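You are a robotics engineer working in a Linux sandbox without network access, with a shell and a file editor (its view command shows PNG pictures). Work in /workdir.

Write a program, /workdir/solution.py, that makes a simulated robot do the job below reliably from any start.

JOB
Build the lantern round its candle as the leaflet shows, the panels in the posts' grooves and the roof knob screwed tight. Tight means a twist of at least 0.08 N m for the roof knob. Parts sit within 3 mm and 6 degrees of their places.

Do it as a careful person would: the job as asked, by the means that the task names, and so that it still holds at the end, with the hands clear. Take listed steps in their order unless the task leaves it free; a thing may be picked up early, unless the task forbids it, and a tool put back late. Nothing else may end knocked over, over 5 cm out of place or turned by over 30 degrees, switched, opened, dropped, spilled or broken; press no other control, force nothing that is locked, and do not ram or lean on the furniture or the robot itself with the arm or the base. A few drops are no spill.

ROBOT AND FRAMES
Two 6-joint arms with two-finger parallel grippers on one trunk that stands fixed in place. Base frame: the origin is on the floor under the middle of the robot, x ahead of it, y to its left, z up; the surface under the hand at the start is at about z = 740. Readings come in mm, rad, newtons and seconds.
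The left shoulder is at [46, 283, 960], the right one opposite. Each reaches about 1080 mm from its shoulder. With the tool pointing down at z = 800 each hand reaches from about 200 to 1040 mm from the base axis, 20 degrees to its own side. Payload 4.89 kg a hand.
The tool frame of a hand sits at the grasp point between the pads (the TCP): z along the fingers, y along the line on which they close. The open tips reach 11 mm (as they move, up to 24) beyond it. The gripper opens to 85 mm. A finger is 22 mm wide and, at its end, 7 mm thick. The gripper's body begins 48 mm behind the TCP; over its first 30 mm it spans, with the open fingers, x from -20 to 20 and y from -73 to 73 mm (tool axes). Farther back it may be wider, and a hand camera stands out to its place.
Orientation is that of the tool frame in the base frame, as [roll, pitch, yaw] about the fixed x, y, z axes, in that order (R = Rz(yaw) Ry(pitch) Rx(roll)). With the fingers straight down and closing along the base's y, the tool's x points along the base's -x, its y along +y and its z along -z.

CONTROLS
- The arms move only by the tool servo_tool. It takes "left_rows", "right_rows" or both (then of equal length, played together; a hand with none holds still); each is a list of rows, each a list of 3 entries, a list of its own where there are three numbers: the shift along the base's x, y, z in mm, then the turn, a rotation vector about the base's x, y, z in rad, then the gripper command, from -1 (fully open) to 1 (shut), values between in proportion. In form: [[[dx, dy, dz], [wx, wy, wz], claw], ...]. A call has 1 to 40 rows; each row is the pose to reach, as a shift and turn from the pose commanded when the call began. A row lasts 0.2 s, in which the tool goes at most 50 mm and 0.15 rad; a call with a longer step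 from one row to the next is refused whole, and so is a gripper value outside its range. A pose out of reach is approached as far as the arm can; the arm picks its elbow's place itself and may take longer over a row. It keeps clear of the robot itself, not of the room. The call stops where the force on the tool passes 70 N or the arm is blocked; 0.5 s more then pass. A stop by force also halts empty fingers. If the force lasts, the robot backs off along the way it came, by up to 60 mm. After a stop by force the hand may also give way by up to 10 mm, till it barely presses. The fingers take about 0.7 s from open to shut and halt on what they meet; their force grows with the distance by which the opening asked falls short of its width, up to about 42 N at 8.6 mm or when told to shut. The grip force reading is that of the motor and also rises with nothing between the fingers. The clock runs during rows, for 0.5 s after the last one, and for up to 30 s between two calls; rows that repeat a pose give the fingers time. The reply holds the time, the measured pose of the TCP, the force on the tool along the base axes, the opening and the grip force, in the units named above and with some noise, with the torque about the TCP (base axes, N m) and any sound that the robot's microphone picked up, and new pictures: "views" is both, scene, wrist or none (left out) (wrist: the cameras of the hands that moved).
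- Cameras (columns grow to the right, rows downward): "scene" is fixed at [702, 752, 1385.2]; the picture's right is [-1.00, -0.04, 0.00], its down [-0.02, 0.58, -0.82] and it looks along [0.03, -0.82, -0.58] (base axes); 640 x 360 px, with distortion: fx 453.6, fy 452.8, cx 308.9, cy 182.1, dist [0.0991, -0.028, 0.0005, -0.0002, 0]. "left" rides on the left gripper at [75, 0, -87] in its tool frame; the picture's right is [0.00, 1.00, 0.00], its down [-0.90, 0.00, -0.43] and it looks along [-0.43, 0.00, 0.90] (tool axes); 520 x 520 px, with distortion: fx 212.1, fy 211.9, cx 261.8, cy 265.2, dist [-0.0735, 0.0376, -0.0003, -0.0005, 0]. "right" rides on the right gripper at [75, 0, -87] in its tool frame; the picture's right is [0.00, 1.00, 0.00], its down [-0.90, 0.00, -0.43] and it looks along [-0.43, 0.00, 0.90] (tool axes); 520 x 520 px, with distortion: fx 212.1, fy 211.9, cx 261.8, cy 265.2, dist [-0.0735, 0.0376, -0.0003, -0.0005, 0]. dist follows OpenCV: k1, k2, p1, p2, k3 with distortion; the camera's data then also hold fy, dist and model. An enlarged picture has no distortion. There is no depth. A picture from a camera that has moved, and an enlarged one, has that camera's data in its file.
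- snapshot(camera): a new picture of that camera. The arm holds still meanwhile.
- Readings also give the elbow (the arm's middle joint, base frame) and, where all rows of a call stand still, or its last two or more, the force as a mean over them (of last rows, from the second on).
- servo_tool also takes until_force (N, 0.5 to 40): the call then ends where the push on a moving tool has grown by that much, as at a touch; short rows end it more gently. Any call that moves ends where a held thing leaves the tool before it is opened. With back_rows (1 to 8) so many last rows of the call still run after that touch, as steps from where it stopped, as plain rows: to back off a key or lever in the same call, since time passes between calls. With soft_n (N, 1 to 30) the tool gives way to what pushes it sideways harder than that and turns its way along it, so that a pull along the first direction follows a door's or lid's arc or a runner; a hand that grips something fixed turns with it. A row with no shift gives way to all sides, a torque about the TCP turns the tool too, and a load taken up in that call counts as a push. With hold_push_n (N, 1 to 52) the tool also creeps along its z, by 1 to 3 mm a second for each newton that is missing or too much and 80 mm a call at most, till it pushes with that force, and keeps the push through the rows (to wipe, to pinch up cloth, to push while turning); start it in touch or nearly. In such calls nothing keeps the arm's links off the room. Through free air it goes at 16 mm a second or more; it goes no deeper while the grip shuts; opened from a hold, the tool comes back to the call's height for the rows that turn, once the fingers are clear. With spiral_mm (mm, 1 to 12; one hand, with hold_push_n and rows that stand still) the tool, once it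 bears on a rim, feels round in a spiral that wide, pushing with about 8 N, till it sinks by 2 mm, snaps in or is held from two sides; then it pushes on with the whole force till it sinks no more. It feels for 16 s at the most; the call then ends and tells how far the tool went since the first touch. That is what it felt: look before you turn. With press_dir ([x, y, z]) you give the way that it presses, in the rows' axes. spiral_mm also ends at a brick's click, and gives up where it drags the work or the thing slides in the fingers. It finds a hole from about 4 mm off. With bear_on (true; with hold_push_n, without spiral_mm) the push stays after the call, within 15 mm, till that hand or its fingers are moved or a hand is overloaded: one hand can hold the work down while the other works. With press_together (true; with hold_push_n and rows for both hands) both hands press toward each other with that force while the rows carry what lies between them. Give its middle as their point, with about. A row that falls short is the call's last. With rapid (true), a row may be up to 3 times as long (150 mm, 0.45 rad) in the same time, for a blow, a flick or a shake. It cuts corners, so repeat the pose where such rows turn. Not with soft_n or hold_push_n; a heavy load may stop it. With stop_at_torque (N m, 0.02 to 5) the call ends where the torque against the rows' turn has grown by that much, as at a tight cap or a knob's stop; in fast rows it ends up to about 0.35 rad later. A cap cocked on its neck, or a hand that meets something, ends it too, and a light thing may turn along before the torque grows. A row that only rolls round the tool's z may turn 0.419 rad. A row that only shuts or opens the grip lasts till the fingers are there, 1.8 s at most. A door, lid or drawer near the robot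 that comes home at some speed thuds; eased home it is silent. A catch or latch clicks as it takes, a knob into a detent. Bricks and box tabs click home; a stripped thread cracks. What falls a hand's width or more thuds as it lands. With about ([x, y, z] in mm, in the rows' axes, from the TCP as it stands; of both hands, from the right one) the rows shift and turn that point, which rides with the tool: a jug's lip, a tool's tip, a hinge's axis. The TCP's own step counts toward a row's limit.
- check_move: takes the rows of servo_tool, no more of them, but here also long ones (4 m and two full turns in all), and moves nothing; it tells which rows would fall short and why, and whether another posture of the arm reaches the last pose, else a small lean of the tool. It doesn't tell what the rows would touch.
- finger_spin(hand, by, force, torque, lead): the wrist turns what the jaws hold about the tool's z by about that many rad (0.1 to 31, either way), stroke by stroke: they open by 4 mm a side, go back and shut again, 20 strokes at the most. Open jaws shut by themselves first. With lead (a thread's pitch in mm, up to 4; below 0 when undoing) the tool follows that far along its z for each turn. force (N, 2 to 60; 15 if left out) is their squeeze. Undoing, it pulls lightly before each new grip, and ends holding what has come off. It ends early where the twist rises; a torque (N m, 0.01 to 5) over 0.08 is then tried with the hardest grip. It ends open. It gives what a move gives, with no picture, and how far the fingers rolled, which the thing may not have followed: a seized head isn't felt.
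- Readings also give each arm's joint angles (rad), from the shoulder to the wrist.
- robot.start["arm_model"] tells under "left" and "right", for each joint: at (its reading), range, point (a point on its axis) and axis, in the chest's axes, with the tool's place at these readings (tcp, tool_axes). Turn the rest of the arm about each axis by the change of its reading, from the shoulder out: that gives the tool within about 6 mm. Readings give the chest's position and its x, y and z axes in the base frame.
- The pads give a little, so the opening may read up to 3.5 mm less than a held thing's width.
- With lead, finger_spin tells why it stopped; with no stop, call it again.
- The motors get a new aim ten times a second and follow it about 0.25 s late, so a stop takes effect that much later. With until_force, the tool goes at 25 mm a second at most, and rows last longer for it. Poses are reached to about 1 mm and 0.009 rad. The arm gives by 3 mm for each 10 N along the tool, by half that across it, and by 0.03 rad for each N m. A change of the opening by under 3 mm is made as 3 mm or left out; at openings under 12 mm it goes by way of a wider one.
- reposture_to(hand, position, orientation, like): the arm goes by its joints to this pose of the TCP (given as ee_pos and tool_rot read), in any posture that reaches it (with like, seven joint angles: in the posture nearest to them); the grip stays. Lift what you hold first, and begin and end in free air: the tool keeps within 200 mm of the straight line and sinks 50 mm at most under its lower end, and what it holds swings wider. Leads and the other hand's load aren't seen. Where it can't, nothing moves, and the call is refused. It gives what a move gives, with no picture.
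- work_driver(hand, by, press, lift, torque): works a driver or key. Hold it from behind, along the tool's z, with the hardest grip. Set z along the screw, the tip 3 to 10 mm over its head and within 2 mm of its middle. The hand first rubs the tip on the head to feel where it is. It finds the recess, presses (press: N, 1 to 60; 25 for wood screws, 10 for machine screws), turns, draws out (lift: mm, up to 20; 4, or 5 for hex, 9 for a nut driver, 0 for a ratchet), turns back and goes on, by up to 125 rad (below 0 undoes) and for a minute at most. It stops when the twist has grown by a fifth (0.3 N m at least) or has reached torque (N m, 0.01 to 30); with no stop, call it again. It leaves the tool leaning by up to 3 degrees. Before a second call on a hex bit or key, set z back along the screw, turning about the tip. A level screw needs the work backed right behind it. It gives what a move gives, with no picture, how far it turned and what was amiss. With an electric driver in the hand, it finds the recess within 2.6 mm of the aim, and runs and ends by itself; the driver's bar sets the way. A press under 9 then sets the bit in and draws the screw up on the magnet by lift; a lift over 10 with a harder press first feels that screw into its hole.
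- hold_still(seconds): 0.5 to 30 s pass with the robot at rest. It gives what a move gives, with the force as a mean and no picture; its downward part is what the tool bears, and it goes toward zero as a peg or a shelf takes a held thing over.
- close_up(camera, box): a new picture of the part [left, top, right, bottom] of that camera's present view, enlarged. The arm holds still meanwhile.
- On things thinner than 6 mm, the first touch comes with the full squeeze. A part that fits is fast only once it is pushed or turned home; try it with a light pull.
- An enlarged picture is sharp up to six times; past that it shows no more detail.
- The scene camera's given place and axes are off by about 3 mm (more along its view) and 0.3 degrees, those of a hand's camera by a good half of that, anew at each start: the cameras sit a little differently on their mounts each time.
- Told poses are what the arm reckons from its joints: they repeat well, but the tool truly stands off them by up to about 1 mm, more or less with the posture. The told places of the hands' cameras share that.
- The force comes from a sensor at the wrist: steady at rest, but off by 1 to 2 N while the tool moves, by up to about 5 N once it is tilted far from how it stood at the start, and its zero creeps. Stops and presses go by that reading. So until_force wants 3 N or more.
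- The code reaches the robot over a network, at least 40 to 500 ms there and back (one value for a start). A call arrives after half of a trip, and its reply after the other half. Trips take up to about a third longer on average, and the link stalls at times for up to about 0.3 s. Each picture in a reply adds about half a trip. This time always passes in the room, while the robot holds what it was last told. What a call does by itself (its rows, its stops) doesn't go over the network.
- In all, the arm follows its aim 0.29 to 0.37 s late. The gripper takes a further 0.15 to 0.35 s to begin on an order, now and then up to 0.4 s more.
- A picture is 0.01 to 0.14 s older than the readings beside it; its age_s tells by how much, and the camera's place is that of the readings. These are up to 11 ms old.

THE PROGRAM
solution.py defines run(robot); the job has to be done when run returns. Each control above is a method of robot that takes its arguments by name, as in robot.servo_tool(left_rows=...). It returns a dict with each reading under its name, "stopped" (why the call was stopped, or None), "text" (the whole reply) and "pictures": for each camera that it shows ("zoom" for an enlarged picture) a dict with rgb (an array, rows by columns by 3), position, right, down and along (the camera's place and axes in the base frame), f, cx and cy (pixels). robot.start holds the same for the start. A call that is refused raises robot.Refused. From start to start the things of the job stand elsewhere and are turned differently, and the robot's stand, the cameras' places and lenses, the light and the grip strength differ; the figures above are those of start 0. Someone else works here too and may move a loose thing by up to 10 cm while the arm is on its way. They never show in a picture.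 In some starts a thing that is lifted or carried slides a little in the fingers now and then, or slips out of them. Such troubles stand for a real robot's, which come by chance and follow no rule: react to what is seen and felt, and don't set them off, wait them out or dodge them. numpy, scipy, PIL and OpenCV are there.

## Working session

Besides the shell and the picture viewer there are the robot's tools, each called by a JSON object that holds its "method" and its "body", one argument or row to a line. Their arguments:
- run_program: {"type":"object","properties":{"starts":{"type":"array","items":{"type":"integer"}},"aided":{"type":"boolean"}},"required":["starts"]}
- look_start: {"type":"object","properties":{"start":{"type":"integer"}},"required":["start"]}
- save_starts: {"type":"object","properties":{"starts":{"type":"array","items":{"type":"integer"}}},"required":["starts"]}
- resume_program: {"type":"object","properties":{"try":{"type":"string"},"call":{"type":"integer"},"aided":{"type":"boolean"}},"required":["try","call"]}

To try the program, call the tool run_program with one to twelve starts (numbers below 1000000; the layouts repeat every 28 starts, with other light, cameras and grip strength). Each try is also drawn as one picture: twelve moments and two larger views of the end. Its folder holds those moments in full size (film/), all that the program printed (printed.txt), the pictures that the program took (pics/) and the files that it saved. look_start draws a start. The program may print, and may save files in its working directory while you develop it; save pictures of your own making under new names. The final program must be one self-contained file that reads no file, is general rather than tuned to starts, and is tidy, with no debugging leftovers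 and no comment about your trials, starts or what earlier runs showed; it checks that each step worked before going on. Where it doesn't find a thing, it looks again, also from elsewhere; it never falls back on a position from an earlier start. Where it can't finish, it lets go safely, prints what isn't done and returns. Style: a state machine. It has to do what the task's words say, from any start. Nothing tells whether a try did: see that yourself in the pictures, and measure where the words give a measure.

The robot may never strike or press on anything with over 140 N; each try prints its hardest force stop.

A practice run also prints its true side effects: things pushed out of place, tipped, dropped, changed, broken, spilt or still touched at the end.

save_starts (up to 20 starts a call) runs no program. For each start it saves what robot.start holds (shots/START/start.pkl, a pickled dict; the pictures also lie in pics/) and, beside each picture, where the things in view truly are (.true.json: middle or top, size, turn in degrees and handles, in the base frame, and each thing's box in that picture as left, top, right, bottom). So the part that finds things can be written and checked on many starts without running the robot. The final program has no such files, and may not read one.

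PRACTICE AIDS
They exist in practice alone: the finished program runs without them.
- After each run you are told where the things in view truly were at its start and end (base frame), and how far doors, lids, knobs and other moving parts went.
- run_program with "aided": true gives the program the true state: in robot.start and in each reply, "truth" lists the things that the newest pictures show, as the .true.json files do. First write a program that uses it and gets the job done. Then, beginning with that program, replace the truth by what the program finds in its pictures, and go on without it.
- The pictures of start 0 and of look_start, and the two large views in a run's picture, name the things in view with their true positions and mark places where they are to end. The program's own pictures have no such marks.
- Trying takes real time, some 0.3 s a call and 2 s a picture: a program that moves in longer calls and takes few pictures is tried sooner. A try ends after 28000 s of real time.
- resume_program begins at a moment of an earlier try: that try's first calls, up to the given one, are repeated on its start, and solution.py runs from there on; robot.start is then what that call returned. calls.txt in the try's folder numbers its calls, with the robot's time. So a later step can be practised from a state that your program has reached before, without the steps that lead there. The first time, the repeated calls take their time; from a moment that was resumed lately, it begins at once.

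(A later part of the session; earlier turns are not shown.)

```bash
cd /workdir; cat src/g_bench.py
```

```text
# ---------------------------------------------------------------------------------------------
# The bench: what stands where, and the hands' moves and looks among it
# ---------------------------------------------------------------------------------------------

SURE = 0.5             # the share of its edges from which a thing counts as seen
IDLE_HAND = Shape([box((-110, -90, -330), (125, 90, 25))])
TABLE = Shape([box((-1000, -1000, -100), (1000, 1000, 0))])

# Kept out of, as seen from the board's middle: the leaflet's stand behind it and the wall to its right.
LEAFLET_FOOT = vec((235, -350, -9), (195, -220, -9), (195, 260, -9))
SURROUNDINGS = [Shape([np.r_[LEAFLET_FOOT, LEAFLET_FOOT + (156, 0, 220), LEAFLET_FOOT + (300, 0, 0)]]),
                Shape([box((-900, -800, -100), (900, -615, 900))])]


class Bench:
    def __init__(self, robot):
        self.hands = [Hand(robot, "left"), Hand(robot, "right")]
        self.things, self.lost = [], []
        self.room = [(TABLE, pose(BENCH_TOP * Z))]
        self.board = None
        self.wary = False       # after trouble, not all may stand where it is thought to
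        self.steps = leaflet()
        self.seats = [seat for step in self.steps for seat in step]

    @property
    def base(self):
        return self.seats[0].thing

    @property
    def built(self):
        return [seat.thing for seat in self.seats if seat.thing]

    def shapes(self, *without):
        return [(thing.shape, thing.where) for thing in self.things if thing not in without]

    @property
    def known(self):
        """The shapes of the things that are not lost."""
        return self.shapes(*self.lost, *self.built * (self.base in self.lost))

    @property
    def lantern(self):
        """All that is built so far, as one body."""
        return Kind("lantern", merged([(part.shape, inverse(self.base.where) @ part.where) for part in self.built]), 4)

    def obstacles(self, hand):
        idle = [(IDLE_HAND, other.tool) for other in self.hands if other is not hand]
        return self.room + self.shapes(hand.load) + idle

    def surroundings(self, hand):
        """What stays in this hand's way, wherever the parts are."""
        return self.room + [(IDLE_HAND, other.home) for other in self.hands if other is not hand]

    def clearings(self, part):
        """The spots on the board that are farthest from the other things."""
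        spots = carry(self.board, list(itertools.product((-110, -30, 50), range(-380, 381, 76), [0])))
        others = self.shapes(part, *[thing for thing in self.things if thing.kind is BOARD])
        gaps = np.min([shape.gap(carry(inverse(where), spots), 0.0, 0.0) for shape, where in others], axis=0)
        return spots[np.argsort(-gaps)[:6]]

    def marks(self, seat):
        return np.vstack([carry(bearer.thing.where @ inverse(bearer.where), points) for bearer, points in seat.marks])

    def goal(self, seat):
        """Where a part belongs, given how the things that bear it truly stand."""
        planned = carry(self.base.where, np.vstack([points for _, points in seat.marks]))
        return planar_fit(planned, self.marks(seat)) @ self.base.where @ seat.where

    def home(self, seat):
        return shifted(self.goal(seat), -seat.thread * Z)

    def at_seat(self, seat, part):
        """Whether a part is in or right over a seat."""
        return length(place_of(part.where - self.goal(seat))[:2]) < 20

    def in_place(self, seat, part):
        error = inverse(self.home(seat)) @ part.where
        twist = 0.0 if part.kind.sides == ROUND else wrap(yaw_of(error), 2 * math.pi / part.kind.sides)
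        return length(place_of(error)) < 2.8 and max(abs(twist), tilt_of(error)) < 5 * DEG

    # Moving

    def travel(self, hand, goal):
        if distance(hand.aimed, goal) > 1.0:
            for stopover, highest in route(hand, goal, self.obstacles(hand)):
                guard = {"until_force": 18.0} if self.wary and highest > 0.5 else {}
                hand.move(stopover, step=20.0 if hand.load or highest >= 2 else 40.0, **guard)
                if hand.stopped or distance(hand.tool, stopover) > 10:
                    raise Trouble(f"the {hand.side} hand was held up on its way")

    def take_up(self, hand):
        """Makes this the working hand."""
        for other in self.hands:
            if other is not hand:
                self.travel(other, other.home)
        if self.base and not hand.calibrated:
            self.calibrate(hand)

    def face(self, hand, points, liked, floor=BENCH_TOP, subjects=()):
        """Takes the hand, above a given height, to a pose near the liked one that shows the points well."""
        centre = points.mean(axis=0)
        shifts = vec((0, 0, 0), (60, 0, 0), (-60, 0, 0), (0, 70, 0), (0, -70, 0), (0, 0, 50), (0, 0, 110), (0, 0, -40))
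        stances = [turned(turned(liked, lean * DEG * liked[:3, 1], centre), yaw * DEG * Z, centre)
                   for yaw in (0, 25, -25, 55, -55, 90, -90) for lean in (0, 12, -12, -25)]
        tools = np.array([shifted(stance, shift) for stance in stances for shift in shifts])
        risks = risk(hand, tools, self.obstacles(hand) + [(TABLE, pose((floor - MARGIN / 2) * Z))])
        costs = 30 * risks + distance(liked, tools)
        others, best = self.shapes(hand.load, *subjects), (30 * BARRED, None)
        for tool, cost in zip(tools[np.argsort(costs)], np.sort(costs)):
            if cost < best[0]:
                cost += 500 * (1 - hand.sees(tool, points, others).mean())
                best = min(best, (cost, tool), key=lambda choice: choice[0])
        if best[1] is None:
            raise NoWay(f"the {hand.side} hand finds no place to look from")
        self.travel(hand, best[1])

    # Measuring

    def rests(self, kind, guess):
        """How a thing may rest near a guess: level as a rule, but a round one may hang over the board's edge."""
        if kind.sides != ROUND or guess[2, 3] > BOARD_TOP + 10 or fallen(guess):
            return [guess]
        level = pose(carry(guess, kind.shape.middle) * (1, 1, 0) + BOARD_TOP * Z, yaw_of(guess) * Z)
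        at, radius = place_of(inverse(self.board) @ level)[:2], kind.shape.high[0]
        over, axis = max(zip(np.abs(at) - BOARD.shape.high[:2], range(2)))
        rests = [level] if over < 8 else []
        if -8 < over < radius:
            out, beyond = self.board[:3, axis] * np.sign(at[axis]), max(over - 2, 0)
            tilt = math.asin(9 / (radius + beyond))
            foot = shifted(level, -(kind.shape.middle[2] * out + beyond * Z) * math.sin(tilt))
            rests.append(tipped(foot, tilt * np.cross(Z, out)))
        if over > radius - 8:
            rests.append(shifted(level, (BENCH_TOP - BOARD_TOP) * Z))
        return rests

    def fit_resting(self, view, kind, guess, spread, others):
        """The best-borne-out pose of a thing at rest near a guess, with its support."""
        loose = guess[2, 3] < BOARD_TOP + 3
        yaw = 0.0 if kind.sides == ROUND else min(0.2 if loose else 0.05, spread / length(kind.shape.high[:2]))
        fits = []
        for rest in self.rests(kind, guess):
            sway = 0.025 * (tilt_of(rest) > 3 * DEG)
            freedom = freedoms((spread, spread, 25 * sway if self.base else 2.0), (sway, sway, yaw))
            fits.append(locate(view, kind.shape, rest, freedom, others))
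        where, share = max(fits, key=lambda found: found[1] - 0.15 * tilt_of(found[0]))
        return self.fit_stance(view, kind, where, others) if fallen(where) or loose and kind is KNOB else (where, share)

    def fit_stance(self, view, kind, guess, others):
        """Tries the ways in which a part may lie after a fall; the one that explains the most edges wins."""
        shape, headings = (PLAIN_POST, 2) if kind is POST else (kind.shape, 12)
        at = np.r_[carry(guess, shape.middle)[:2], min(carry(guess, shape.corners)[:, 2].min(), BOARD_TOP)]
        rests = [kind.resting(at, tilt * DEG, math.atan2(guess[1, 2], guess[0, 2]) + k * 2 * math.pi / headings)
                 for tilt in TILTS[kind] for k in range(headings if 0 < tilt < 180 else 1)]
        fits = []
        for rest in [guess] + rests:
            where = refine(view, shape, rest, freedoms((2, 2, 0), (0, 0, 0.2)), others, 2.5)
            share, handicap = support(view, shape, where, others), 0.0 if rest is guess else 0.05
            fits.append(((share - SURE - handicap) * len(view.trace(shape, where, others)[0]), where, share))
        return max(fits, key=lambda found: found[0])[1:]

    def fit_grooves(self, view, where, others):
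        """Turns a standing post so that its grooves lie as the picture shows them."""
        tops = [locate(view, POST_TOP, where @ turn, freedoms((1, 1, 0), (0, 0, 0.03)), others)
                for turn in quarters(pose())]
        return max(enumerate(tops), key=lambda top: top[1][1] - 0.04 * bool(top[0]))

    def measure(self, view, thing, spread):
        """Fits a resting thing anew; tells whether the picture bears it out."""
        where, share = self.fit_resting(view, thing.kind, thing.where, spread, self.shapes(thing))
        if share > SURE and thing.kind is POST and thing not in self.built and not fallen(where):
            where = where @ pose(turn=self.fit_grooves(view, where, self.shapes(thing))[0] * QUARTER * Z)
        if share > SURE:
            thing.where = where
        return share > SURE

    def measure_lantern(self, view, spread, pivot):
        """Fits the lantern anew, most exactly at a given point; tells whether the picture bears it out.

        Where it fits far better higher or lower, that is the arm's error, and is taken out along the line of sight.
        """
        searches = [(0.0, spread, 0.0), (0.07, spread, 0.6)] + [(0.2, 7.0, 0.0)] * (spread > 1)
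        choices = [(handicap, 0, freedoms((size, size, rise), (0, 0, size / 150))) for handicap, size, rise in searches]
        where, share = fit(view, self.lantern.shape, self.base.where, choices, self.shapes(*self.built), pivot)
        sight = pivot - place_of(view.camera)
        if share > SURE:
            self.move_lantern(shifted(where, sight * (self.base.where - where)[2, 3] / sight[2]))
        return share > SURE

    def move_lantern(self, where):
        motion = where @ inverse(self.base.where)
        for thing in self.built:
            thing.where = motion @ thing.where

    def fit_load(self, hand, view, give):
        """How the load sits between the pads: as it was, swung round, or slid down by up to about give mm."""
        kind, across = hand.load.kind, unit(view.tool[:3, 1] * (1, 1, 0))
        axes = np.c_[np.cross(across, Z), across, Z]
        sway = float(kind is not KNOB)      # a ball shows no tilt
        droop = 0.06 * (kind is FRAME)      # the frame is held by one rail
        choices = [(0.0, 0, freedoms((0.6, 0.3, 0), (0, 0.005 * sway, 0), axes)),
                   (0.05, 0, freedoms((0.4 if sway else 1.5, 0.3, 0), (0, 0.06 * sway, 0), axes)),
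                   (0.05, 0.4 * give, freedoms((0.7 * sway, 0.3, 0.3 * give), (0, 0.015 * sway, 0), axes)),
                   (0.12, 0.4 * give, freedoms((2 * sway, 0.3, 0.3 * give), (droop, 0.08 * sway, 0), axes))]
        return fit(view, kind.shape, view.tool @ hand.grip, choices, self.shapes(hand.load), carry(view.tool, 12 * Z))

    def measure_load(self, hand, view, felt=False):
        """Fits the load anew. Once its height was felt, only a plain slide overrules that."""
        where, share = self.fit_load(hand, view, hand.load.kind.grasp)
        if felt and (view.tool @ hand.grip - where)[2, 3] < 2.5:
            where, share = self.fit_load(hand, view, 0.0)
        if share < 0.7 * SURE:
            raise Trouble(f"the {hand.load.kind.name} cannot be made out in the fingers")
        hand.grip = inverse(view.tool) @ where
        hand.load.where = hand.tool @ hand.grip

    def calibrate(self, hand):
        """Works out, from four views of the base, how the camera sits on its gripper."""
        top = self.base.where @ pose(30 * Z)
        outline = carry(top, square(82, 0))
        sightings = []
        for yaw, lean in (0, -15), (0, 15), (-90 * hand.sign, 0), (80 * hand.sign, -30):
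            liked = hand.aiming(tool_pose(Z, yaw * DEG, lean * DEG), place_of(top), 300)
            self.face(hand, outline, liked, BOARD_TOP + 160, self.built)
            view, others = hand.look(self.base.corners, 10), self.shapes(self.base)
            where, share = locate(view, BASE.shape, self.base.where, freedoms((3.5, 3.5, 2), (0, 0, 0.02)), others)
            if share < SURE:
                raise Trouble("the base is not where it was seen")
            where = refine(view, BASE.shape, where, freedoms((3, 3, 3), (0.003, 0.003, 0.02)), others)
            sightings.append((view.camera, inverse(view.camera) @ where @ pose(30 * Z)))

        def misfit(values):
            mount, base = pose(values[:3], values[3:6]), pose(place_of(top) + values[6:9], values[9] * Z)
            errors = [values[:3] / 1.8, values[3:6] / 0.003]
            for camera, sighting in sightings:
                seen = camera @ mount @ sighting
                errors += [place_of(seen - base) / (0.25, 0.25, 0.45), turn_between(base, seen) / (0.004, 0.004, 0.001)]
            return np.concatenate(errors)

        values = least_squares(misfit, np.r_[np.zeros(9), yaw_of(top)]).x
        hand.mount, hand.offset, hand.calibrated = hand.mount @ pose(values[:3], values[3:6]), -values[8] * Z, True
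        self.move_lantern(pose(place_of(self.base.where) + values[6:9] * (1, 1, 0), values[9] * Z))

    # Searching

    def vacant(self, kind, where):
        """Whether a thing could lie there: on or by the board, and not in another's place."""
        if self.board is None:
            return True
        foot = np.r_[kind.shape.skin[kind.shape.skin[:, 2] < 50], [Z]]
        footprint = carry(where, foot) * (1, 1, 0) + (BOARD_TOP + 9) * Z
        gaps = [shape.gap(carry(inverse(place), footprint), 0.0, 1.0).min() for shape, place in self.known]
        return min(gaps) > -3 and (np.abs(place_of(inverse(self.board) @ where))[:2] < (215, 560)).all()

    def judge(self, view, kind, guess):
        """The pose that fits best near a guess, and its support, counting less where little of it is in sight."""
        others = self.known
        where, share = self.fit_resting(view, kind, guess, 5.0 if kind.sides == ROUND else 3.0, others)
        if kind is POST and not fallen(where):
            where, share = self.fit_grooves(view, where, others)[1]
            share = (share + support(view, kind.shape, where, others)) / 2
        seen = view.sees(carry(where, kind.shape.skin + Z), others).mean()
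        return where, share * min(1.0, seen / 0.4)

    def confirm(self, hand, kind, guess):
        return self.judge(hand.look(carry(guess, kind.shape.corners), 12), kind, guess)

    def guesses(self, view, kind):
        """Lists of poses at which a picture may show a thing, the likeliest first in each.

        Things are told by their tops; a dropped post also by its sides, standing or lying.
        """
        yield scan(view, kind.shape, pose(BOARD_TOP * Z), {ROUND: 0.0, 2: math.pi}.get(kind.sides, QUARTER))
        dropped = [thing for thing in self.lost if thing.kind is kind and thing.corners[:, 2].min() < BOARD_TOP + 3]
        if kind is POST and dropped:
            last, freedom = place_of(dropped[0].where)[:2], freedoms((10, 10, 0), (0, 0, 0.4))
            fits = [locate(view, PLAIN_POST, pose((*last + shift, BOARD_TOP)), freedom, self.known)
                    for shift in itertools.product(range(-100, 101, 40), repeat=2)]
            yield [where for where, _ in sorted(fits, key=lambda found: -found[1])
                   if len(view.trace(PLAIN_POST, where, self.known)[0]) > 90]
            yield [where for where in scan(view, PLAIN_POST, POST.resting(BOARD_TOP * Z, QUARTER, 0), 2 * math.pi)
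                   if (carry(where, POST.shape.middle)[:2] - last) @ where[:2, 2] > 0]

    def find(self, hand, view, kind, sure):
        """The best-borne-out pose of a thing of this kind that the picture shows, or None."""
        best = None, sure
        for guesses in self.guesses(view, kind):
            vacant = itertools.islice((guess for guess in guesses if self.vacant(kind, guess)), 5)
            for guess, share in sorted((self.judge(view, kind, guess) for guess in vacant), key=lambda f: -f[1])[:3]:
                if share > sure - 0.15:
                    best = max(best, self.confirm(hand, kind, guess), key=lambda f: f[1])
                if best[1] > 0.78:
                    return best[0]
        return best[0]

    def wanted(self, kind):
        return kind.count - sum(thing.kind is kind and thing not in self.lost for thing in self.things)

    def lose(self, thing):
        """Counts a thing as lost; a rack and the parts in it are lost together."""
        kinds = next((pair for pair in RACKS.items() if thing.kind in pair), [thing.kind])
        spared = self.lost + self.built[1:] + [hand.load for hand in self.hands]
        self.lost += [other for other in self.things if other.kind in kinds and other not in spared]

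    def note(self, kind, where):
        """Enters a thing that was found; the nearest lost one of its kind is taken to be it."""
        missing = [thing for thing in self.lost if thing.kind is kind]
        if not missing:
            self.things.append(Thing(kind, where))
            return
        thing = min(missing, key=lambda thing: length(place_of(thing.where - where)))
        self.lost.remove(thing)
        if thing is self.base:
            self.move_lantern(where)
        else:
            thing.where = where

    def taken(self, kind, where, *without):
        return any(thing.kind is kind and length(place_of(thing.where - where)) < 10
                   for thing in self.things if thing not in without)

    def sought(self, kind):
        """A thing as it is looked for: the base with what is built on it, a rack with the parts in it."""
        if kind is BASE:
            return self.lantern
        racks = [thing for thing in self.things if thing.kind is kind]
        stock = [(PLAIN_POST if inmate is POST else inmate.shape, at) for inmate, at in kind.slots
                 if not racks or self.taken(inmate, racks[0].where @ at)]
        return Kind(kind.name, merged([(kind.shape, pose())] + stock), kind.sides) if stock else kind

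    def search(self, hand, view, sure):
        """Looks through a wide picture for all that is wanted: in the racks, where it last was, then anywhere."""
        for kind in filter(self.wanted, KIT):
            if kind in RACKS and self.wanted(RACKS[kind]):
                continue
            sought = self.sought(kind)
            slots = [rack.where @ at for rack in self.things for inmate, at in rack.kind.slots if inmate is kind]
            slots.sort(key=lambda at: length(place_of(at - view.camera)))
            for slot in slots + [thing.where for thing in self.lost if thing.kind is kind]:
                if self.wanted(kind) and not self.taken(kind, slot, *self.lost):
                    if view.sees(carry(slot, sought.shape.skin)).mean() > 0.6:
                        where, share = self.confirm(hand, sought, slot)
                        if share > sure - 0.1:
                            self.note(kind, where)
            while self.wanted(kind) and (where := self.find(hand, view, sought, sure)) is not None:
                self.note(kind, where)

    def find_board(self):
        """Finds the base, and the board that it stands on, from high over the bench."""
        for y in -200, 200, -420, 0:
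            hand = self.hands[y <= 0]
            self.take_up(hand)
            self.travel(hand, tool_pose((800, y, 1085)))
            view = hand.look(box((560, y - 500, BOARD_TOP), (1030, y + 500, BOARD_TOP)))
            base = self.find(hand, view, BASE, 0.65)
            if base is not None:
                guesses = [guess for guess in scan(view, BOARD.shape, pose(BOARD_TOP * Z), 20 * DEG)
                           if (np.abs(place_of(guess - base)) < (100, 300, 10)).all()]
                fits = [locate(view, BOARD.shape, guess, freedoms((3, 3, 0), (0, 0, 0.01)), [(BASE.shape, base)])
                        for guess in guesses[:4]]
                board, share = max(fits, key=lambda f: f[1], default=(None, 0.0))
                if share > SURE:
                    self.board, self.seats[0].thing = board, Thing(BASE, shifted(base, (BOARD_TOP - base[2, 3]) * Z))
                    self.things += [Thing(BOARD, board), self.base]
                    self.room += [(shape, board) for shape in SURROUNDINGS]
                    return self.take_up(hand)
        raise Trouble("the base is nowhere to be seen")

    def stations(self):
        """Places to look from: over what was lost, over the board's halves, then slantwise.

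        Each is a hand, a point on the board, how far round it to look, and the hand's yaw and lean.
        """
        for (yaw, lean), kind in itertools.product(((0, None), (70, -20)), KIT):
            for thing in [thing for thing in self.lost if thing.kind is kind][-1:]:
                x, y, _ = place_of(inverse(self.board) @ thing.where)
                yield self.hands[int(y < 60)], (np.clip(x, -60, 100 if lean else 30), y), 170, yaw, lean
        for hand in self.hands:
            yield hand, (-10, 235 * hand.sign), 230, 0, None
        for (x, y, yaw, lean), hand in itertools.product(
                ((80, 330, 60, -10), (-120, 300, -50, -10), (60, 110, -60, 0), (-120, 110, 40, -20)), self.hands):
            yield hand, (x, y * hand.sign), 180, yaw, lean

    def survey(self):
        """Looks the board over, from ever new places, until everything is found."""
        for number, (hand, (x, y), half, yaw, lean) in enumerate(self.stations()):
            if not any(self.wanted(kind) for kind in KIT):
                return
            hand = next((holder for holder in self.hands if holder.load), hand)
            self.take_up(hand)
            middle = carry(self.board, (x, y, 0))
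            liked = tool_pose(middle + (25, 0, 336))
            if lean is not None:
                liked = hand.aiming(tool_pose(Z, yaw * hand.sign * DEG, lean * DEG), middle, 380)
            with contextlib.suppress(NoWay):
                self.face(hand, middle[None], liked, BOARD_TOP + 200, self.things)
                self.search(hand, hand.look(middle + square(half, 0)), 0.72 - 0.012 * number)

    def check(self, hand, *without):
        """Takes a wide picture; a loose thing that should show in it but does not counts as lost."""
        view = hand.look(carry(hand.tool @ hand.mount, square(1000, 100)))
        for thing in self.things:
            if thing.kind is BOARD or thing in (*self.built[1:], *self.lost, *without):
                continue
            others = self.shapes(thing, *self.built * (thing is self.base))
            in_view = view.sees(carry(thing.where, thing.shape.skin + Z), others).mean() > 0.55
            if in_view and support(view, thing.shape, thing.where, self.shapes(thing)) < SURE:
                closer = hand.look(thing.corners, 12)
                if thing is self.base:
                    seen = self.measure_lantern(closer, 3.0, place_of(thing.where))
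                else:
                    seen = self.measure(closer, thing, 3.0)
                if not seen:
                    self.lose(thing)
```

```bash
cd /workdir; cat src/h_build.py
```

```text
# ---------------------------------------------------------------------------------------------
# The state machine: each state does one step, checks it and gives the next state.
#
#   begin -> survey -> choose -> view_seat -> sight -> pick -> bring -> (sound) -> enter -> lower -> release
#   release -> choose, for the next part; the knob goes by tighten; the end is inspect -> park.
#   A part that has fallen over or stands too cramped goes choose -> sight -> pick -> set_down -> release.
#   Any trouble leads to recover, and from there by set_down or release to a new survey.
# ---------------------------------------------------------------------------------------------

HOVER = 3.0             # how high over its hole a part is lined up
APPROACH = SAG + 18     # and how high it is brought there
SOUNDED = POST, PANEL, KNOB     # how far down these hang in the fingers is hard to see
PECKS = np.r_[np.zeros((2, 3)), circle(0.5, 0, 4), circle(1.0, 0, 8)[[1, 5, 3, 7, 0, 4, 2, 6]], circle(1.6, 0, 8)]
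CANT = 4.5 * DEG        # a panel goes into its grooves corner by corner
RACK_PLAY = 2.2 * DEG   # how far a panel may be tipped in its rack, to bring it within reach
TIGHT = 0.13            # N m, well over what the job asks
PATIENCE = 12           # how often a state may come round before one more part is in its place


def entries(seat, grip):
    """The part's poses, as seen from its seat, where it meets a rim; each with the point that is to go in."""
    if seat.kind is not PANEL:
        return [(pose(seat.depth * Z), np.zeros(3))]
    far = -np.sign(grip[0, 0])      # the end that is turned away from the camera goes first
    corners = [side * 51.5 * X for side in (far, -far)]
    return [(pose(corner * 51 / 51.5 + seat.depth * Z, far * CANT * Y) @ pose(-corner), corner) for corner in corners]


class Builder:
    def __init__(self, robot):
        self.robot, self.bench = robot, Bench(robot)
        self.hand = self.bench.hands[1]
        self.seat = self.part = self.plan = self.depot = None
        self.snags = 0                              # troubles since the part was picked up
        self.shunned = collections.Counter()        # troubles by hand, kind of part and hold
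        self.missed = []                            # things looked for anew since the last part went in
        self.tight = self.ending = False
        self.doubts = []

    def run(self):
        state, visits = self.begin, collections.Counter()
        while state:
            stage = state, len(self.bench.built)
            visits[stage] += 1
            try:
                state = state() if visits[stage] <= PATIENCE else self.give_up
            except Exception as trouble:        # also a refused call, or a picture that no fit can use
                print(f"Trouble: {trouble}")
                state = None if self.ending else self.recover
        self.report()

    def begin(self):
        for hand in self.bench.hands:
            hand.shift(max(hand.home[2, 3] - hand.tool[2, 3], 0) * Z)
        self.bench.find_board()
        return self.survey

    def survey(self):
        if not self.hand.load:
            self.part = None
        self.bench.survey()
        return self.bring if self.hand.load else self.choose

    def choose(self):
        """Ticks off a part that is in its place. Then takes the farthest open seat of the leaflet's
        next step, and the part, hand and grip that suit it."""
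        bench, self.part = self.bench, None
        seats = next(filter(None, ([seat for seat in step if not seat.thing] for step in bench.steps)), None)
        if seats is None:
            return self.inspect
        kind = seats[0].kind
        parts = [thing for thing in bench.things if thing.kind is kind and thing not in bench.built + bench.lost]
        for seat, part in itertools.product(seats, parts):
            if bench.at_seat(seat, part):
                if bench.in_place(seat, part) and (self.tight or not seat.thread):
                    part.where = min(part.where @ kind.turns, key=lambda turn: distance(turn, bench.home(seat)))
                    seat.thing, bench.wary, self.missed = part, bench.wary and bool(bench.lost), []
                    return self.choose
                seats, parts = [seat], [part]
                break
        if not parts or bench.base in bench.lost:
            raise Trouble(f"the {(kind if not parts else BASE).name} is not to be found")
        seats = sorted(seats, key=lambda seat: -bench.goal(seat)[0, 3])[:len(parts)]
        awkward = next(filter(self.awkward, parts), None)
        plan = min(min(self.regrips(hand, awkward)) for hand in bench.hands) if awkward else self.assign(seats, parts)
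        if plan.cost >= 6 * BARRED:
            raise Trouble(f"no grip takes the {kind.name} to its place")
        bench.take_up(plan.hand)
        self.seat, self.plan, self.hand, self.part = seats[0], plan, plan.hand, plan.part
        self.part.where = self.part.where @ plan.pick_grip @ inverse(plan.place_grip)
        return self.sight if awkward else self.view_seat

    def assign(self, seats, parts):
        """The plan for the first seat that leaves good ones for the others; a part out of its rack goes first."""
        plans = [min(pair) for pair in zip(*(self.plans(hand, seats, parts) for hand in self.bench.hands))]
        costs = np.reshape([plan.cost for plan in plans], (len(seats), -1))
        costs[0] -= [BARRED * (part.where[2, 3] < BOARD_TOP + 3) for part in parts]
        costs[1:] = np.minimum(costs[1:], BARRED)
        return plans[linear_sum_assignment(costs)[1][0]]

    def aversions(self, hand, kind, grips):
        return vec(*[[20 * self.shunned[hand, kind, hold] ** 2] for hold in range(len(grips))])

    def plans(self, hand, seats, parts):
        """For each seat and each part, this hand's best plan; later seats need not mind the other parts."""
        bench, kind = self.bench, seats[0].kind
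        room, tips = bench.surroundings(hand), (0.0, -RACK_PLAY) if kind is PANEL else (0.0,)

        @functools.cache
        def picks(part, tip, later):
            obstacles = room + bench.shapes(*(parts if later else [part]))
            return grip_costs(hand, kind, kind.grips, tipped(part.where, tip * Y), obstacles, kind.lift) + 30 * bool(tip)

        for seat in seats:
            later = seat is not seats[0]
            gone = [part for part in parts if later or bench.at_seat(seat, part)]
            goal, obstacles = bench.goal(seat), room + bench.shapes(*gone)
            places = grip_costs(hand, kind, kind.grips, goal, obstacles, seat.depth + 15)
            tools = np.array([goal @ entries(seat, grip)[0][0] @ grip for grip in kind.grips.reshape(-1, 4, 4)])
            places += 6 * risk(hand, shifted(tools, HOVER * Z), obstacles, kind.width).reshape(places.shape)
            places += kind.dislikes[:, None] + self.aversions(hand, kind, kind.grips) + 10 * (hand is not self.hand)
            for part in parts:
                yield min(best_plan(hand, part, kind.grips, picks(part, tip, later), places, tip=tip) for tip in tips)

    def awkward(self, part):
        """Whether a part needs a regrip: it has fallen over, or it is the knob and has no room above it."""
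        bench = self.bench
        if fallen(part.where) or part.kind is not KNOB or part.where[2, 3] > BOARD_TOP + 3:
            return fallen(part.where)
        tools = [shifted(part.where @ KNOB.grips[0], rise * Z) for rise in (35, 60)]
        return all(sum(risk(hand, above, bench.surroundings(hand) + bench.shapes(part), KNOB.opening)
                       for above in tools).min() > 9 for hand in bench.hands)

    def regrips(self, hand, part):
        """This hand's plans to set a part down in a clearing: upright, or else so that it can be stood up next."""
        bench, kind, grips = self.bench, part.kind, WAIST_GRIPS[part.kind]
        obstacles = bench.surroundings(hand) + bench.shapes(part)
        picks = grip_costs(hand, kind, grips, part.where, obstacles, 25) + self.aversions(hand, kind, grips)
        for spot, heading in itertools.product(bench.clearings(part), range(0, 360, 60)):
            depots = [kind.resting(spot, tilt, heading * DEG) for tilt in (0, QUARTER)]
            standing, lying = (grip_costs(hand, kind, grips, depot, obstacles, 25) for depot in depots)
            lying += 300 + (standing.min(axis=1) + lying.min(axis=1)).min()
            for depot, places in zip(depots, (standing, lying)):
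                yield best_plan(hand, part, grips, picks, places, depot=depot)

    def view_seat(self):
        """Measures what is to bear the part, while the hand is still empty."""
        bench, hand = self.bench, self.hand
        marks = bench.marks(self.seat) + 0.5 * Z
        middle, bearers = marks.mean(axis=0), [bearer.thing for bearer, _ in self.seat.marks]
        span = np.ptp(marks, axis=0).max()
        liked = hand.aiming(bench.goal(self.seat) @ self.plan.place_grip, middle, 190 + 0.4 * span)
        hand.jaws(OPEN)
        bench.face(hand, marks, liked, subjects=bearers + [self.part])
        view = hand.look(marks, 45)
        if not bench.measure_lantern(view, 3.0, middle):
            raise Trouble("the lantern is not as it was left")
        for bearer in bearers:
            if bearer is not bench.base:
                bench.measure(view, bearer, 1.0)
        return self.sight

    def sight(self):
        """Makes sure, from a safe height, that the part and the things round it are still there."""
        bench, hand, part = self.bench, self.hand, self.part
        before, corners, missing = part.where, part.corners, len(bench.lost)
        liked = hand.aiming(part.where @ self.plan.place_grip, carry(part.where, part.shape.high[2] * Z), 230)
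        bench.face(hand, carry(part.where, part.shape.skin), liked, corners[:, 2].max() + 25, [part])
        if not bench.measure(hand.look(corners, 25), part, 4.0):
            self.miss_part()
        bench.check(hand, part, *self.missed)
        if len(bench.lost) > missing:
            self.missed += bench.lost
            return self.survey
        return self.pick if distance(before, part.where) < 8 else self.choose

    def miss_part(self):
        """Has the part looked for anew; if it is missed a second time, it is also come at in another way."""
        self.shunned[self.hand, self.part.kind, self.plan.hold] += self.part in self.missed
        self.missed.append(self.part)
        self.bench.lose(self.part)

    def pick(self):
        """Measures the part from right above, grips it and lifts it clear."""
        bench, hand, part, plan = self.bench, self.hand, self.part, self.plan
        kind, before, seated = part.kind, part.where, bench.at_seat(self.seat, part)
        hand.jaws(kind.opening)
        bench.travel(hand, raised(hand, tipped(part.where, plan.tip * Y) @ plan.place_grip, kind.rise))
        if not bench.measure(hand.look(part.corners, 10), part, 2.1):
            self.miss_part()
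            return self.survey
        if distance(before, part.where) > 30:
            return self.choose
        origin = tipped(part.where, plan.tip * Y)
        self.depot, self.snags = origin if plan.depot is None else plan.depot, 0
        tool = origin @ plan.place_grip
        hand.move(raised(hand, tool, kind.rise), step=10.0)
        hand.move(tool, step=4.0, until_force=8.0)
        if distance(hand.tool, tool) > 4:
            raise Trouble(f"the fingers meet something on their way round the {kind.name}")
        if seated and self.seat.thread:
            return self.tighten
        hand.jaws(0)
        if abs(hand.width - kind.width + 1) > 3.5:
            raise Trouble(f"the fingers have not closed on the {kind.name}")
        miss = inverse(hand.tool) @ tool        # the pads square the part up, but leave it as it is in their plane
        hand.load = part
        hand.grip = pose(place_of(miss) * (1, 0, 1), turn_between(pose(), miss) * Y) @ inverse(plan.place_grip)
        lift = self.seat.depth + 15 - min(self.height(), self.seat.depth) if seated else kind.lift
        hand.move(raised(hand, hand.aimed, lift), step=5.0, until_force=15.0)
        if hand.stopped:
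            hand.load = None
            raise Trouble(f"the {kind.name} does not come free")
        lifted = part.where
        bench.measure_load(hand, hand.look(part.corners, 10))
        slide = (lifted - part.where)[2, 3]
        return self.bring if slide < 0.45 * kind.grasp and plan.depot is None else self.set_down

    def bring(self):
        """Carries the part over its seat, and looks whether either has shifted."""
        bench, hand, seat = self.bench, self.hand, self.seat
        bench.travel(hand, raised(hand, bench.goal(seat) @ inverse(hand.grip), seat.depth + APPROACH))
        view = hand.look(np.r_[self.part.corners, bench.marks(seat)], 25)
        bench.measure_load(hand, view)
        if not bench.measure_lantern(view, 2.0, bench.marks(seat).mean(axis=0)):
            raise Trouble("the lantern is not as it was left")
        return self.sound if seat.kind in SOUNDED else self.enter

    def sound(self):
        """Touches the rim beside the hole with the part's foot, to feel how far down it hangs."""
        bench, hand, seat, part = self.bench, self.hand, self.seat, self.part
        goal = bench.goal(seat)
        aside = PITCH * goal[:3, 0] if seat.kind is PANEL else 6 * hand.tool[:3, 1]
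        tools = np.array([shifted(goal, side * aside) @ inverse(hand.grip) for side in (1, -1)])
        tool = tools[np.argmin(risk(hand, shifted(tools, (seat.depth + APPROACH) * Z), bench.obstacles(hand)))]
        hand.move(raised(hand, tool, seat.depth + APPROACH), step=15.0)
        hand.move(raised(hand, tool, seat.depth + 5), step=2.5, until_force=4.0)
        if not (hand.stopped or hand.feel(22, 1.2)):
            raise Trouble(f"the {part.kind.name} does not touch the rim")
        hand.grip = inverse(hand.tool) @ shifted(part.where, (seat.depth - self.height()) * Z)
        hand.shift(9 * Z)
        bench.measure_load(hand, hand.look(part.corners, 10), felt=True)
        return self.enter

    def enter(self):
        """Lines the part up by sight and pecks with it until it goes in."""
        bench, hand, seat = self.bench, self.hand, self.seat
        for entry, point in entries(seat, inverse(hand.grip)):
            for offset in PECKS:
                hand.settle(shifted(bench.goal(seat) @ entry, HOVER * Z), point)
                if not self.look_at_seat():
                    raise Trouble("the lantern is not as it was left")
                rim = shifted(bench.goal(seat) @ entry, offset)
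                hand.settle(shifted(rim, HOVER * Z), point)
                if not hand.feel(HOVER + 6.5, 1.5, 3.5) and seat.kind is PANEL:     # it may have swung instead
                    self.look_at_seat()
                if carry(self.part.where, point)[2] < carry(rim, point)[2] - min(3.2, seat.depth - 1.0):
                    break
            else:
                raise Trouble(f"the {seat.kind.name} does not go in")
        return self.lower

    def look_at_seat(self):
        """Measures the part and the lantern in one picture; tells whether the lantern was made out."""
        bench, hand = self.bench, self.hand
        marks = bench.marks(self.seat)
        view = hand.look(np.vstack([self.part.corners] + [marks + corner for corner in square(10, 0)]), 6)
        bench.measure_load(hand, view, felt=self.seat.kind in SOUNDED)
        return bench.measure_lantern(view, 0.7, marks.mean(axis=0))

    def height(self):
        return (self.part.where - self.bench.goal(self.seat))[2, 3]

    def lower(self):
        """Lets the part down until its seat bears it; where it catches on the way, it is lifted and rocked."""
        bench, hand, seat = self.bench, self.hand, self.seat
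        if seat.kind is PANEL:
            hand.settle(shifted(bench.goal(seat), (seat.depth - 11) * Z), np.zeros(3))
        for force in 5.0, 7.0, 9.0, 12.0:
            if self.height() > 10 and hand.feel(self.height() - 6, 3.5, 5.0):
                hand.shift(np.clip(seat.depth - 8 - self.height(), 1, 15) * Z)
                for way in 1, -2, 1:
                    hand.shift(way * 0.3 * force * hand.tool[:3, 1])
            elif hand.feel(max(self.height(), 0) + 3 + 0.7 * force, 1.5, force) and self.height() < 2.2:
                return self.tighten if seat.thread else self.release
            else:
                self.look_at_seat()
                hand.shift(np.clip(place_of(bench.goal(seat) - self.part.where), -1, 1) * (1, 1, 0) + Z)
        if self.height() < seat.depth - 8:      # caught deep in its seat, it is let go rather than pulled at
            return self.release
        raise Trouble(f"the {seat.kind.name} does not come down on its seat")

    def tighten(self):
        """Spins the knob on until the wrist feels the torque."""
        hand, axis = self.hand, place_of(self.bench.goal(self.seat))
        hand.load, self.tight = None, False
        for _ in range(5):
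            if hand.spin(20.0, TIGHT):
                self.tight = True
                return self.release
            hand.shift((axis - place_of(hand.aimed)) * (1, 1, 0))
        raise Trouble("the knob does not come tight")

    def let_go(self):
        hand, kind = self.hand, self.part.kind
        hand.load = None
        hand.jaws(kind.opening)
        hand.move(raised(hand, hand.aimed, kind.rise), step=8.0)

    def release(self):
        """Lets go, draws back and looks where the part has stayed."""
        bench, part, seat = self.bench, self.part, self.seat
        self.let_go()
        if bench.at_seat(seat, part):
            home = bench.home(seat)
            rise = (part.where - home)[2, 3]
            guesses = [home, shifted(home, rise * Z)] if 5 < rise < seat.depth + seat.thread else [home]
            view = self.hand.look(np.r_[part.corners, carry(home, part.shape.corners)], 10)
            shares = [bench.fit_resting(view, part.kind, guess, 1.5, bench.shapes(part))[1] for guess in guesses]
            part.where = guesses[-1] if shares[-1] > shares[0] + 0.05 else home
            if bench.measure(view, part, 1.5):
                return self.survey if bench.lost else self.choose
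        elif part.corners[:, 2].min() > BOARD_TOP + 6:
            part.where = pose(place_of(part.where) * (1, 1, 0) + BOARD_TOP * Z, yaw_of(part.where) * Z)
        bench.lose(part)
        return self.survey

    def recover(self):
        """Draws back, and has the lantern and a part that is no longer held looked for anew."""
        bench, hand = self.bench, self.hand
        if not bench.base:
            return self.begin
        bench.wary = True
        bench.lose(bench.base)
        if not self.part:
            return self.survey
        self.shunned[hand, self.part.kind, self.plan.hold] += 1
        if not hand.load:
            return self.release
        top = max(thing.corners[:, 2].max() for thing in bench.built) + 5
        lift = np.clip(top - self.part.corners[:, 2].min(), 10, 140)
        hand.move(raised(hand, hand.aimed, lift), step=10.0, until_force=20.0)
        self.snags += 1
        return self.survey if self.snags < 2 and self.plan.depot is None else self.set_down

    def set_down(self):
        """Sets the part down for a new grip: at the plan's depot, else where it was taken from."""
        hand, tool = self.hand, self.depot @ inverse(self.hand.grip)
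        error = place_of(self.part.where - self.depot)
        if length(error[:2]) > 8 or self.plan.depot is not None:
            self.bench.travel(hand, raised(hand, tool, self.part.kind.lift + SAG))
            self.bench.measure_load(hand, hand.look(self.part.corners, 10))
            tool = self.depot @ inverse(hand.grip)
        hand.move(shifted(tool, -5 * Z), step=3.0, until_force=6.0 if self.plan.depot is None else 4.0)
        return self.release

    def give_up(self):
        """Sets down what is still held: where it was taken from, else on what is under it."""
        hand, self.ending = self.hand, True
        if hand.load:
            with contextlib.suppress(Trouble):
                self.set_down()
            hand.feel(self.part.corners[:, 2].min() - BENCH_TOP + 5, 4.0, 5.0)
            self.let_go()
        return self.park

    def inspect(self):
        """Looks the finished lantern over from two sides."""
        bench, hand, shares = self.bench, self.hand, {}
        corners = np.vstack([part.corners for part in bench.built])
        self.ending = True
        for yaw in -40 * DEG, 40 * DEG:
            with contextlib.suppress(NoWay):
                liked = hand.aiming(tool_pose(Z, yaw, 25 * DEG), carry(bench.base.where, 130 * Z), 360)
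                bench.face(hand, corners[::20], liked, subjects=bench.built)
                view = hand.look(corners, 10)
                bench.measure_lantern(view, 2.0, place_of(bench.base.where))
                for part in bench.built:
                    if len(view.trace(part.shape, part.where, bench.shapes(part))[0]) > 25:
                        share = bench.fit_resting(view, part.kind, part.where, 1.0, bench.shapes(part))[1]
                        shares[part] = max(share, shares.get(part, 0.0))
        self.doubts = [part.kind.name for part, share in shares.items() if share < 0.7 * SURE]
        return self.park

    def park(self):
        for hand in self.bench.hands:
            self.bench.travel(hand, hand.home)

    def report(self):
        undone = [f"{seat.kind.name} not in its place" for seat in self.bench.seats if not seat.thing]
        undone += [f"{name} no longer seen in its place" for name in self.doubts]
        undone += ["roof knob not tight"] * (not self.tight)
        print("Not done: " + "; ".join(undone) if undone else "The lantern is built and its knob is tight.")


def run(robot):
    Builder(robot).run()
```

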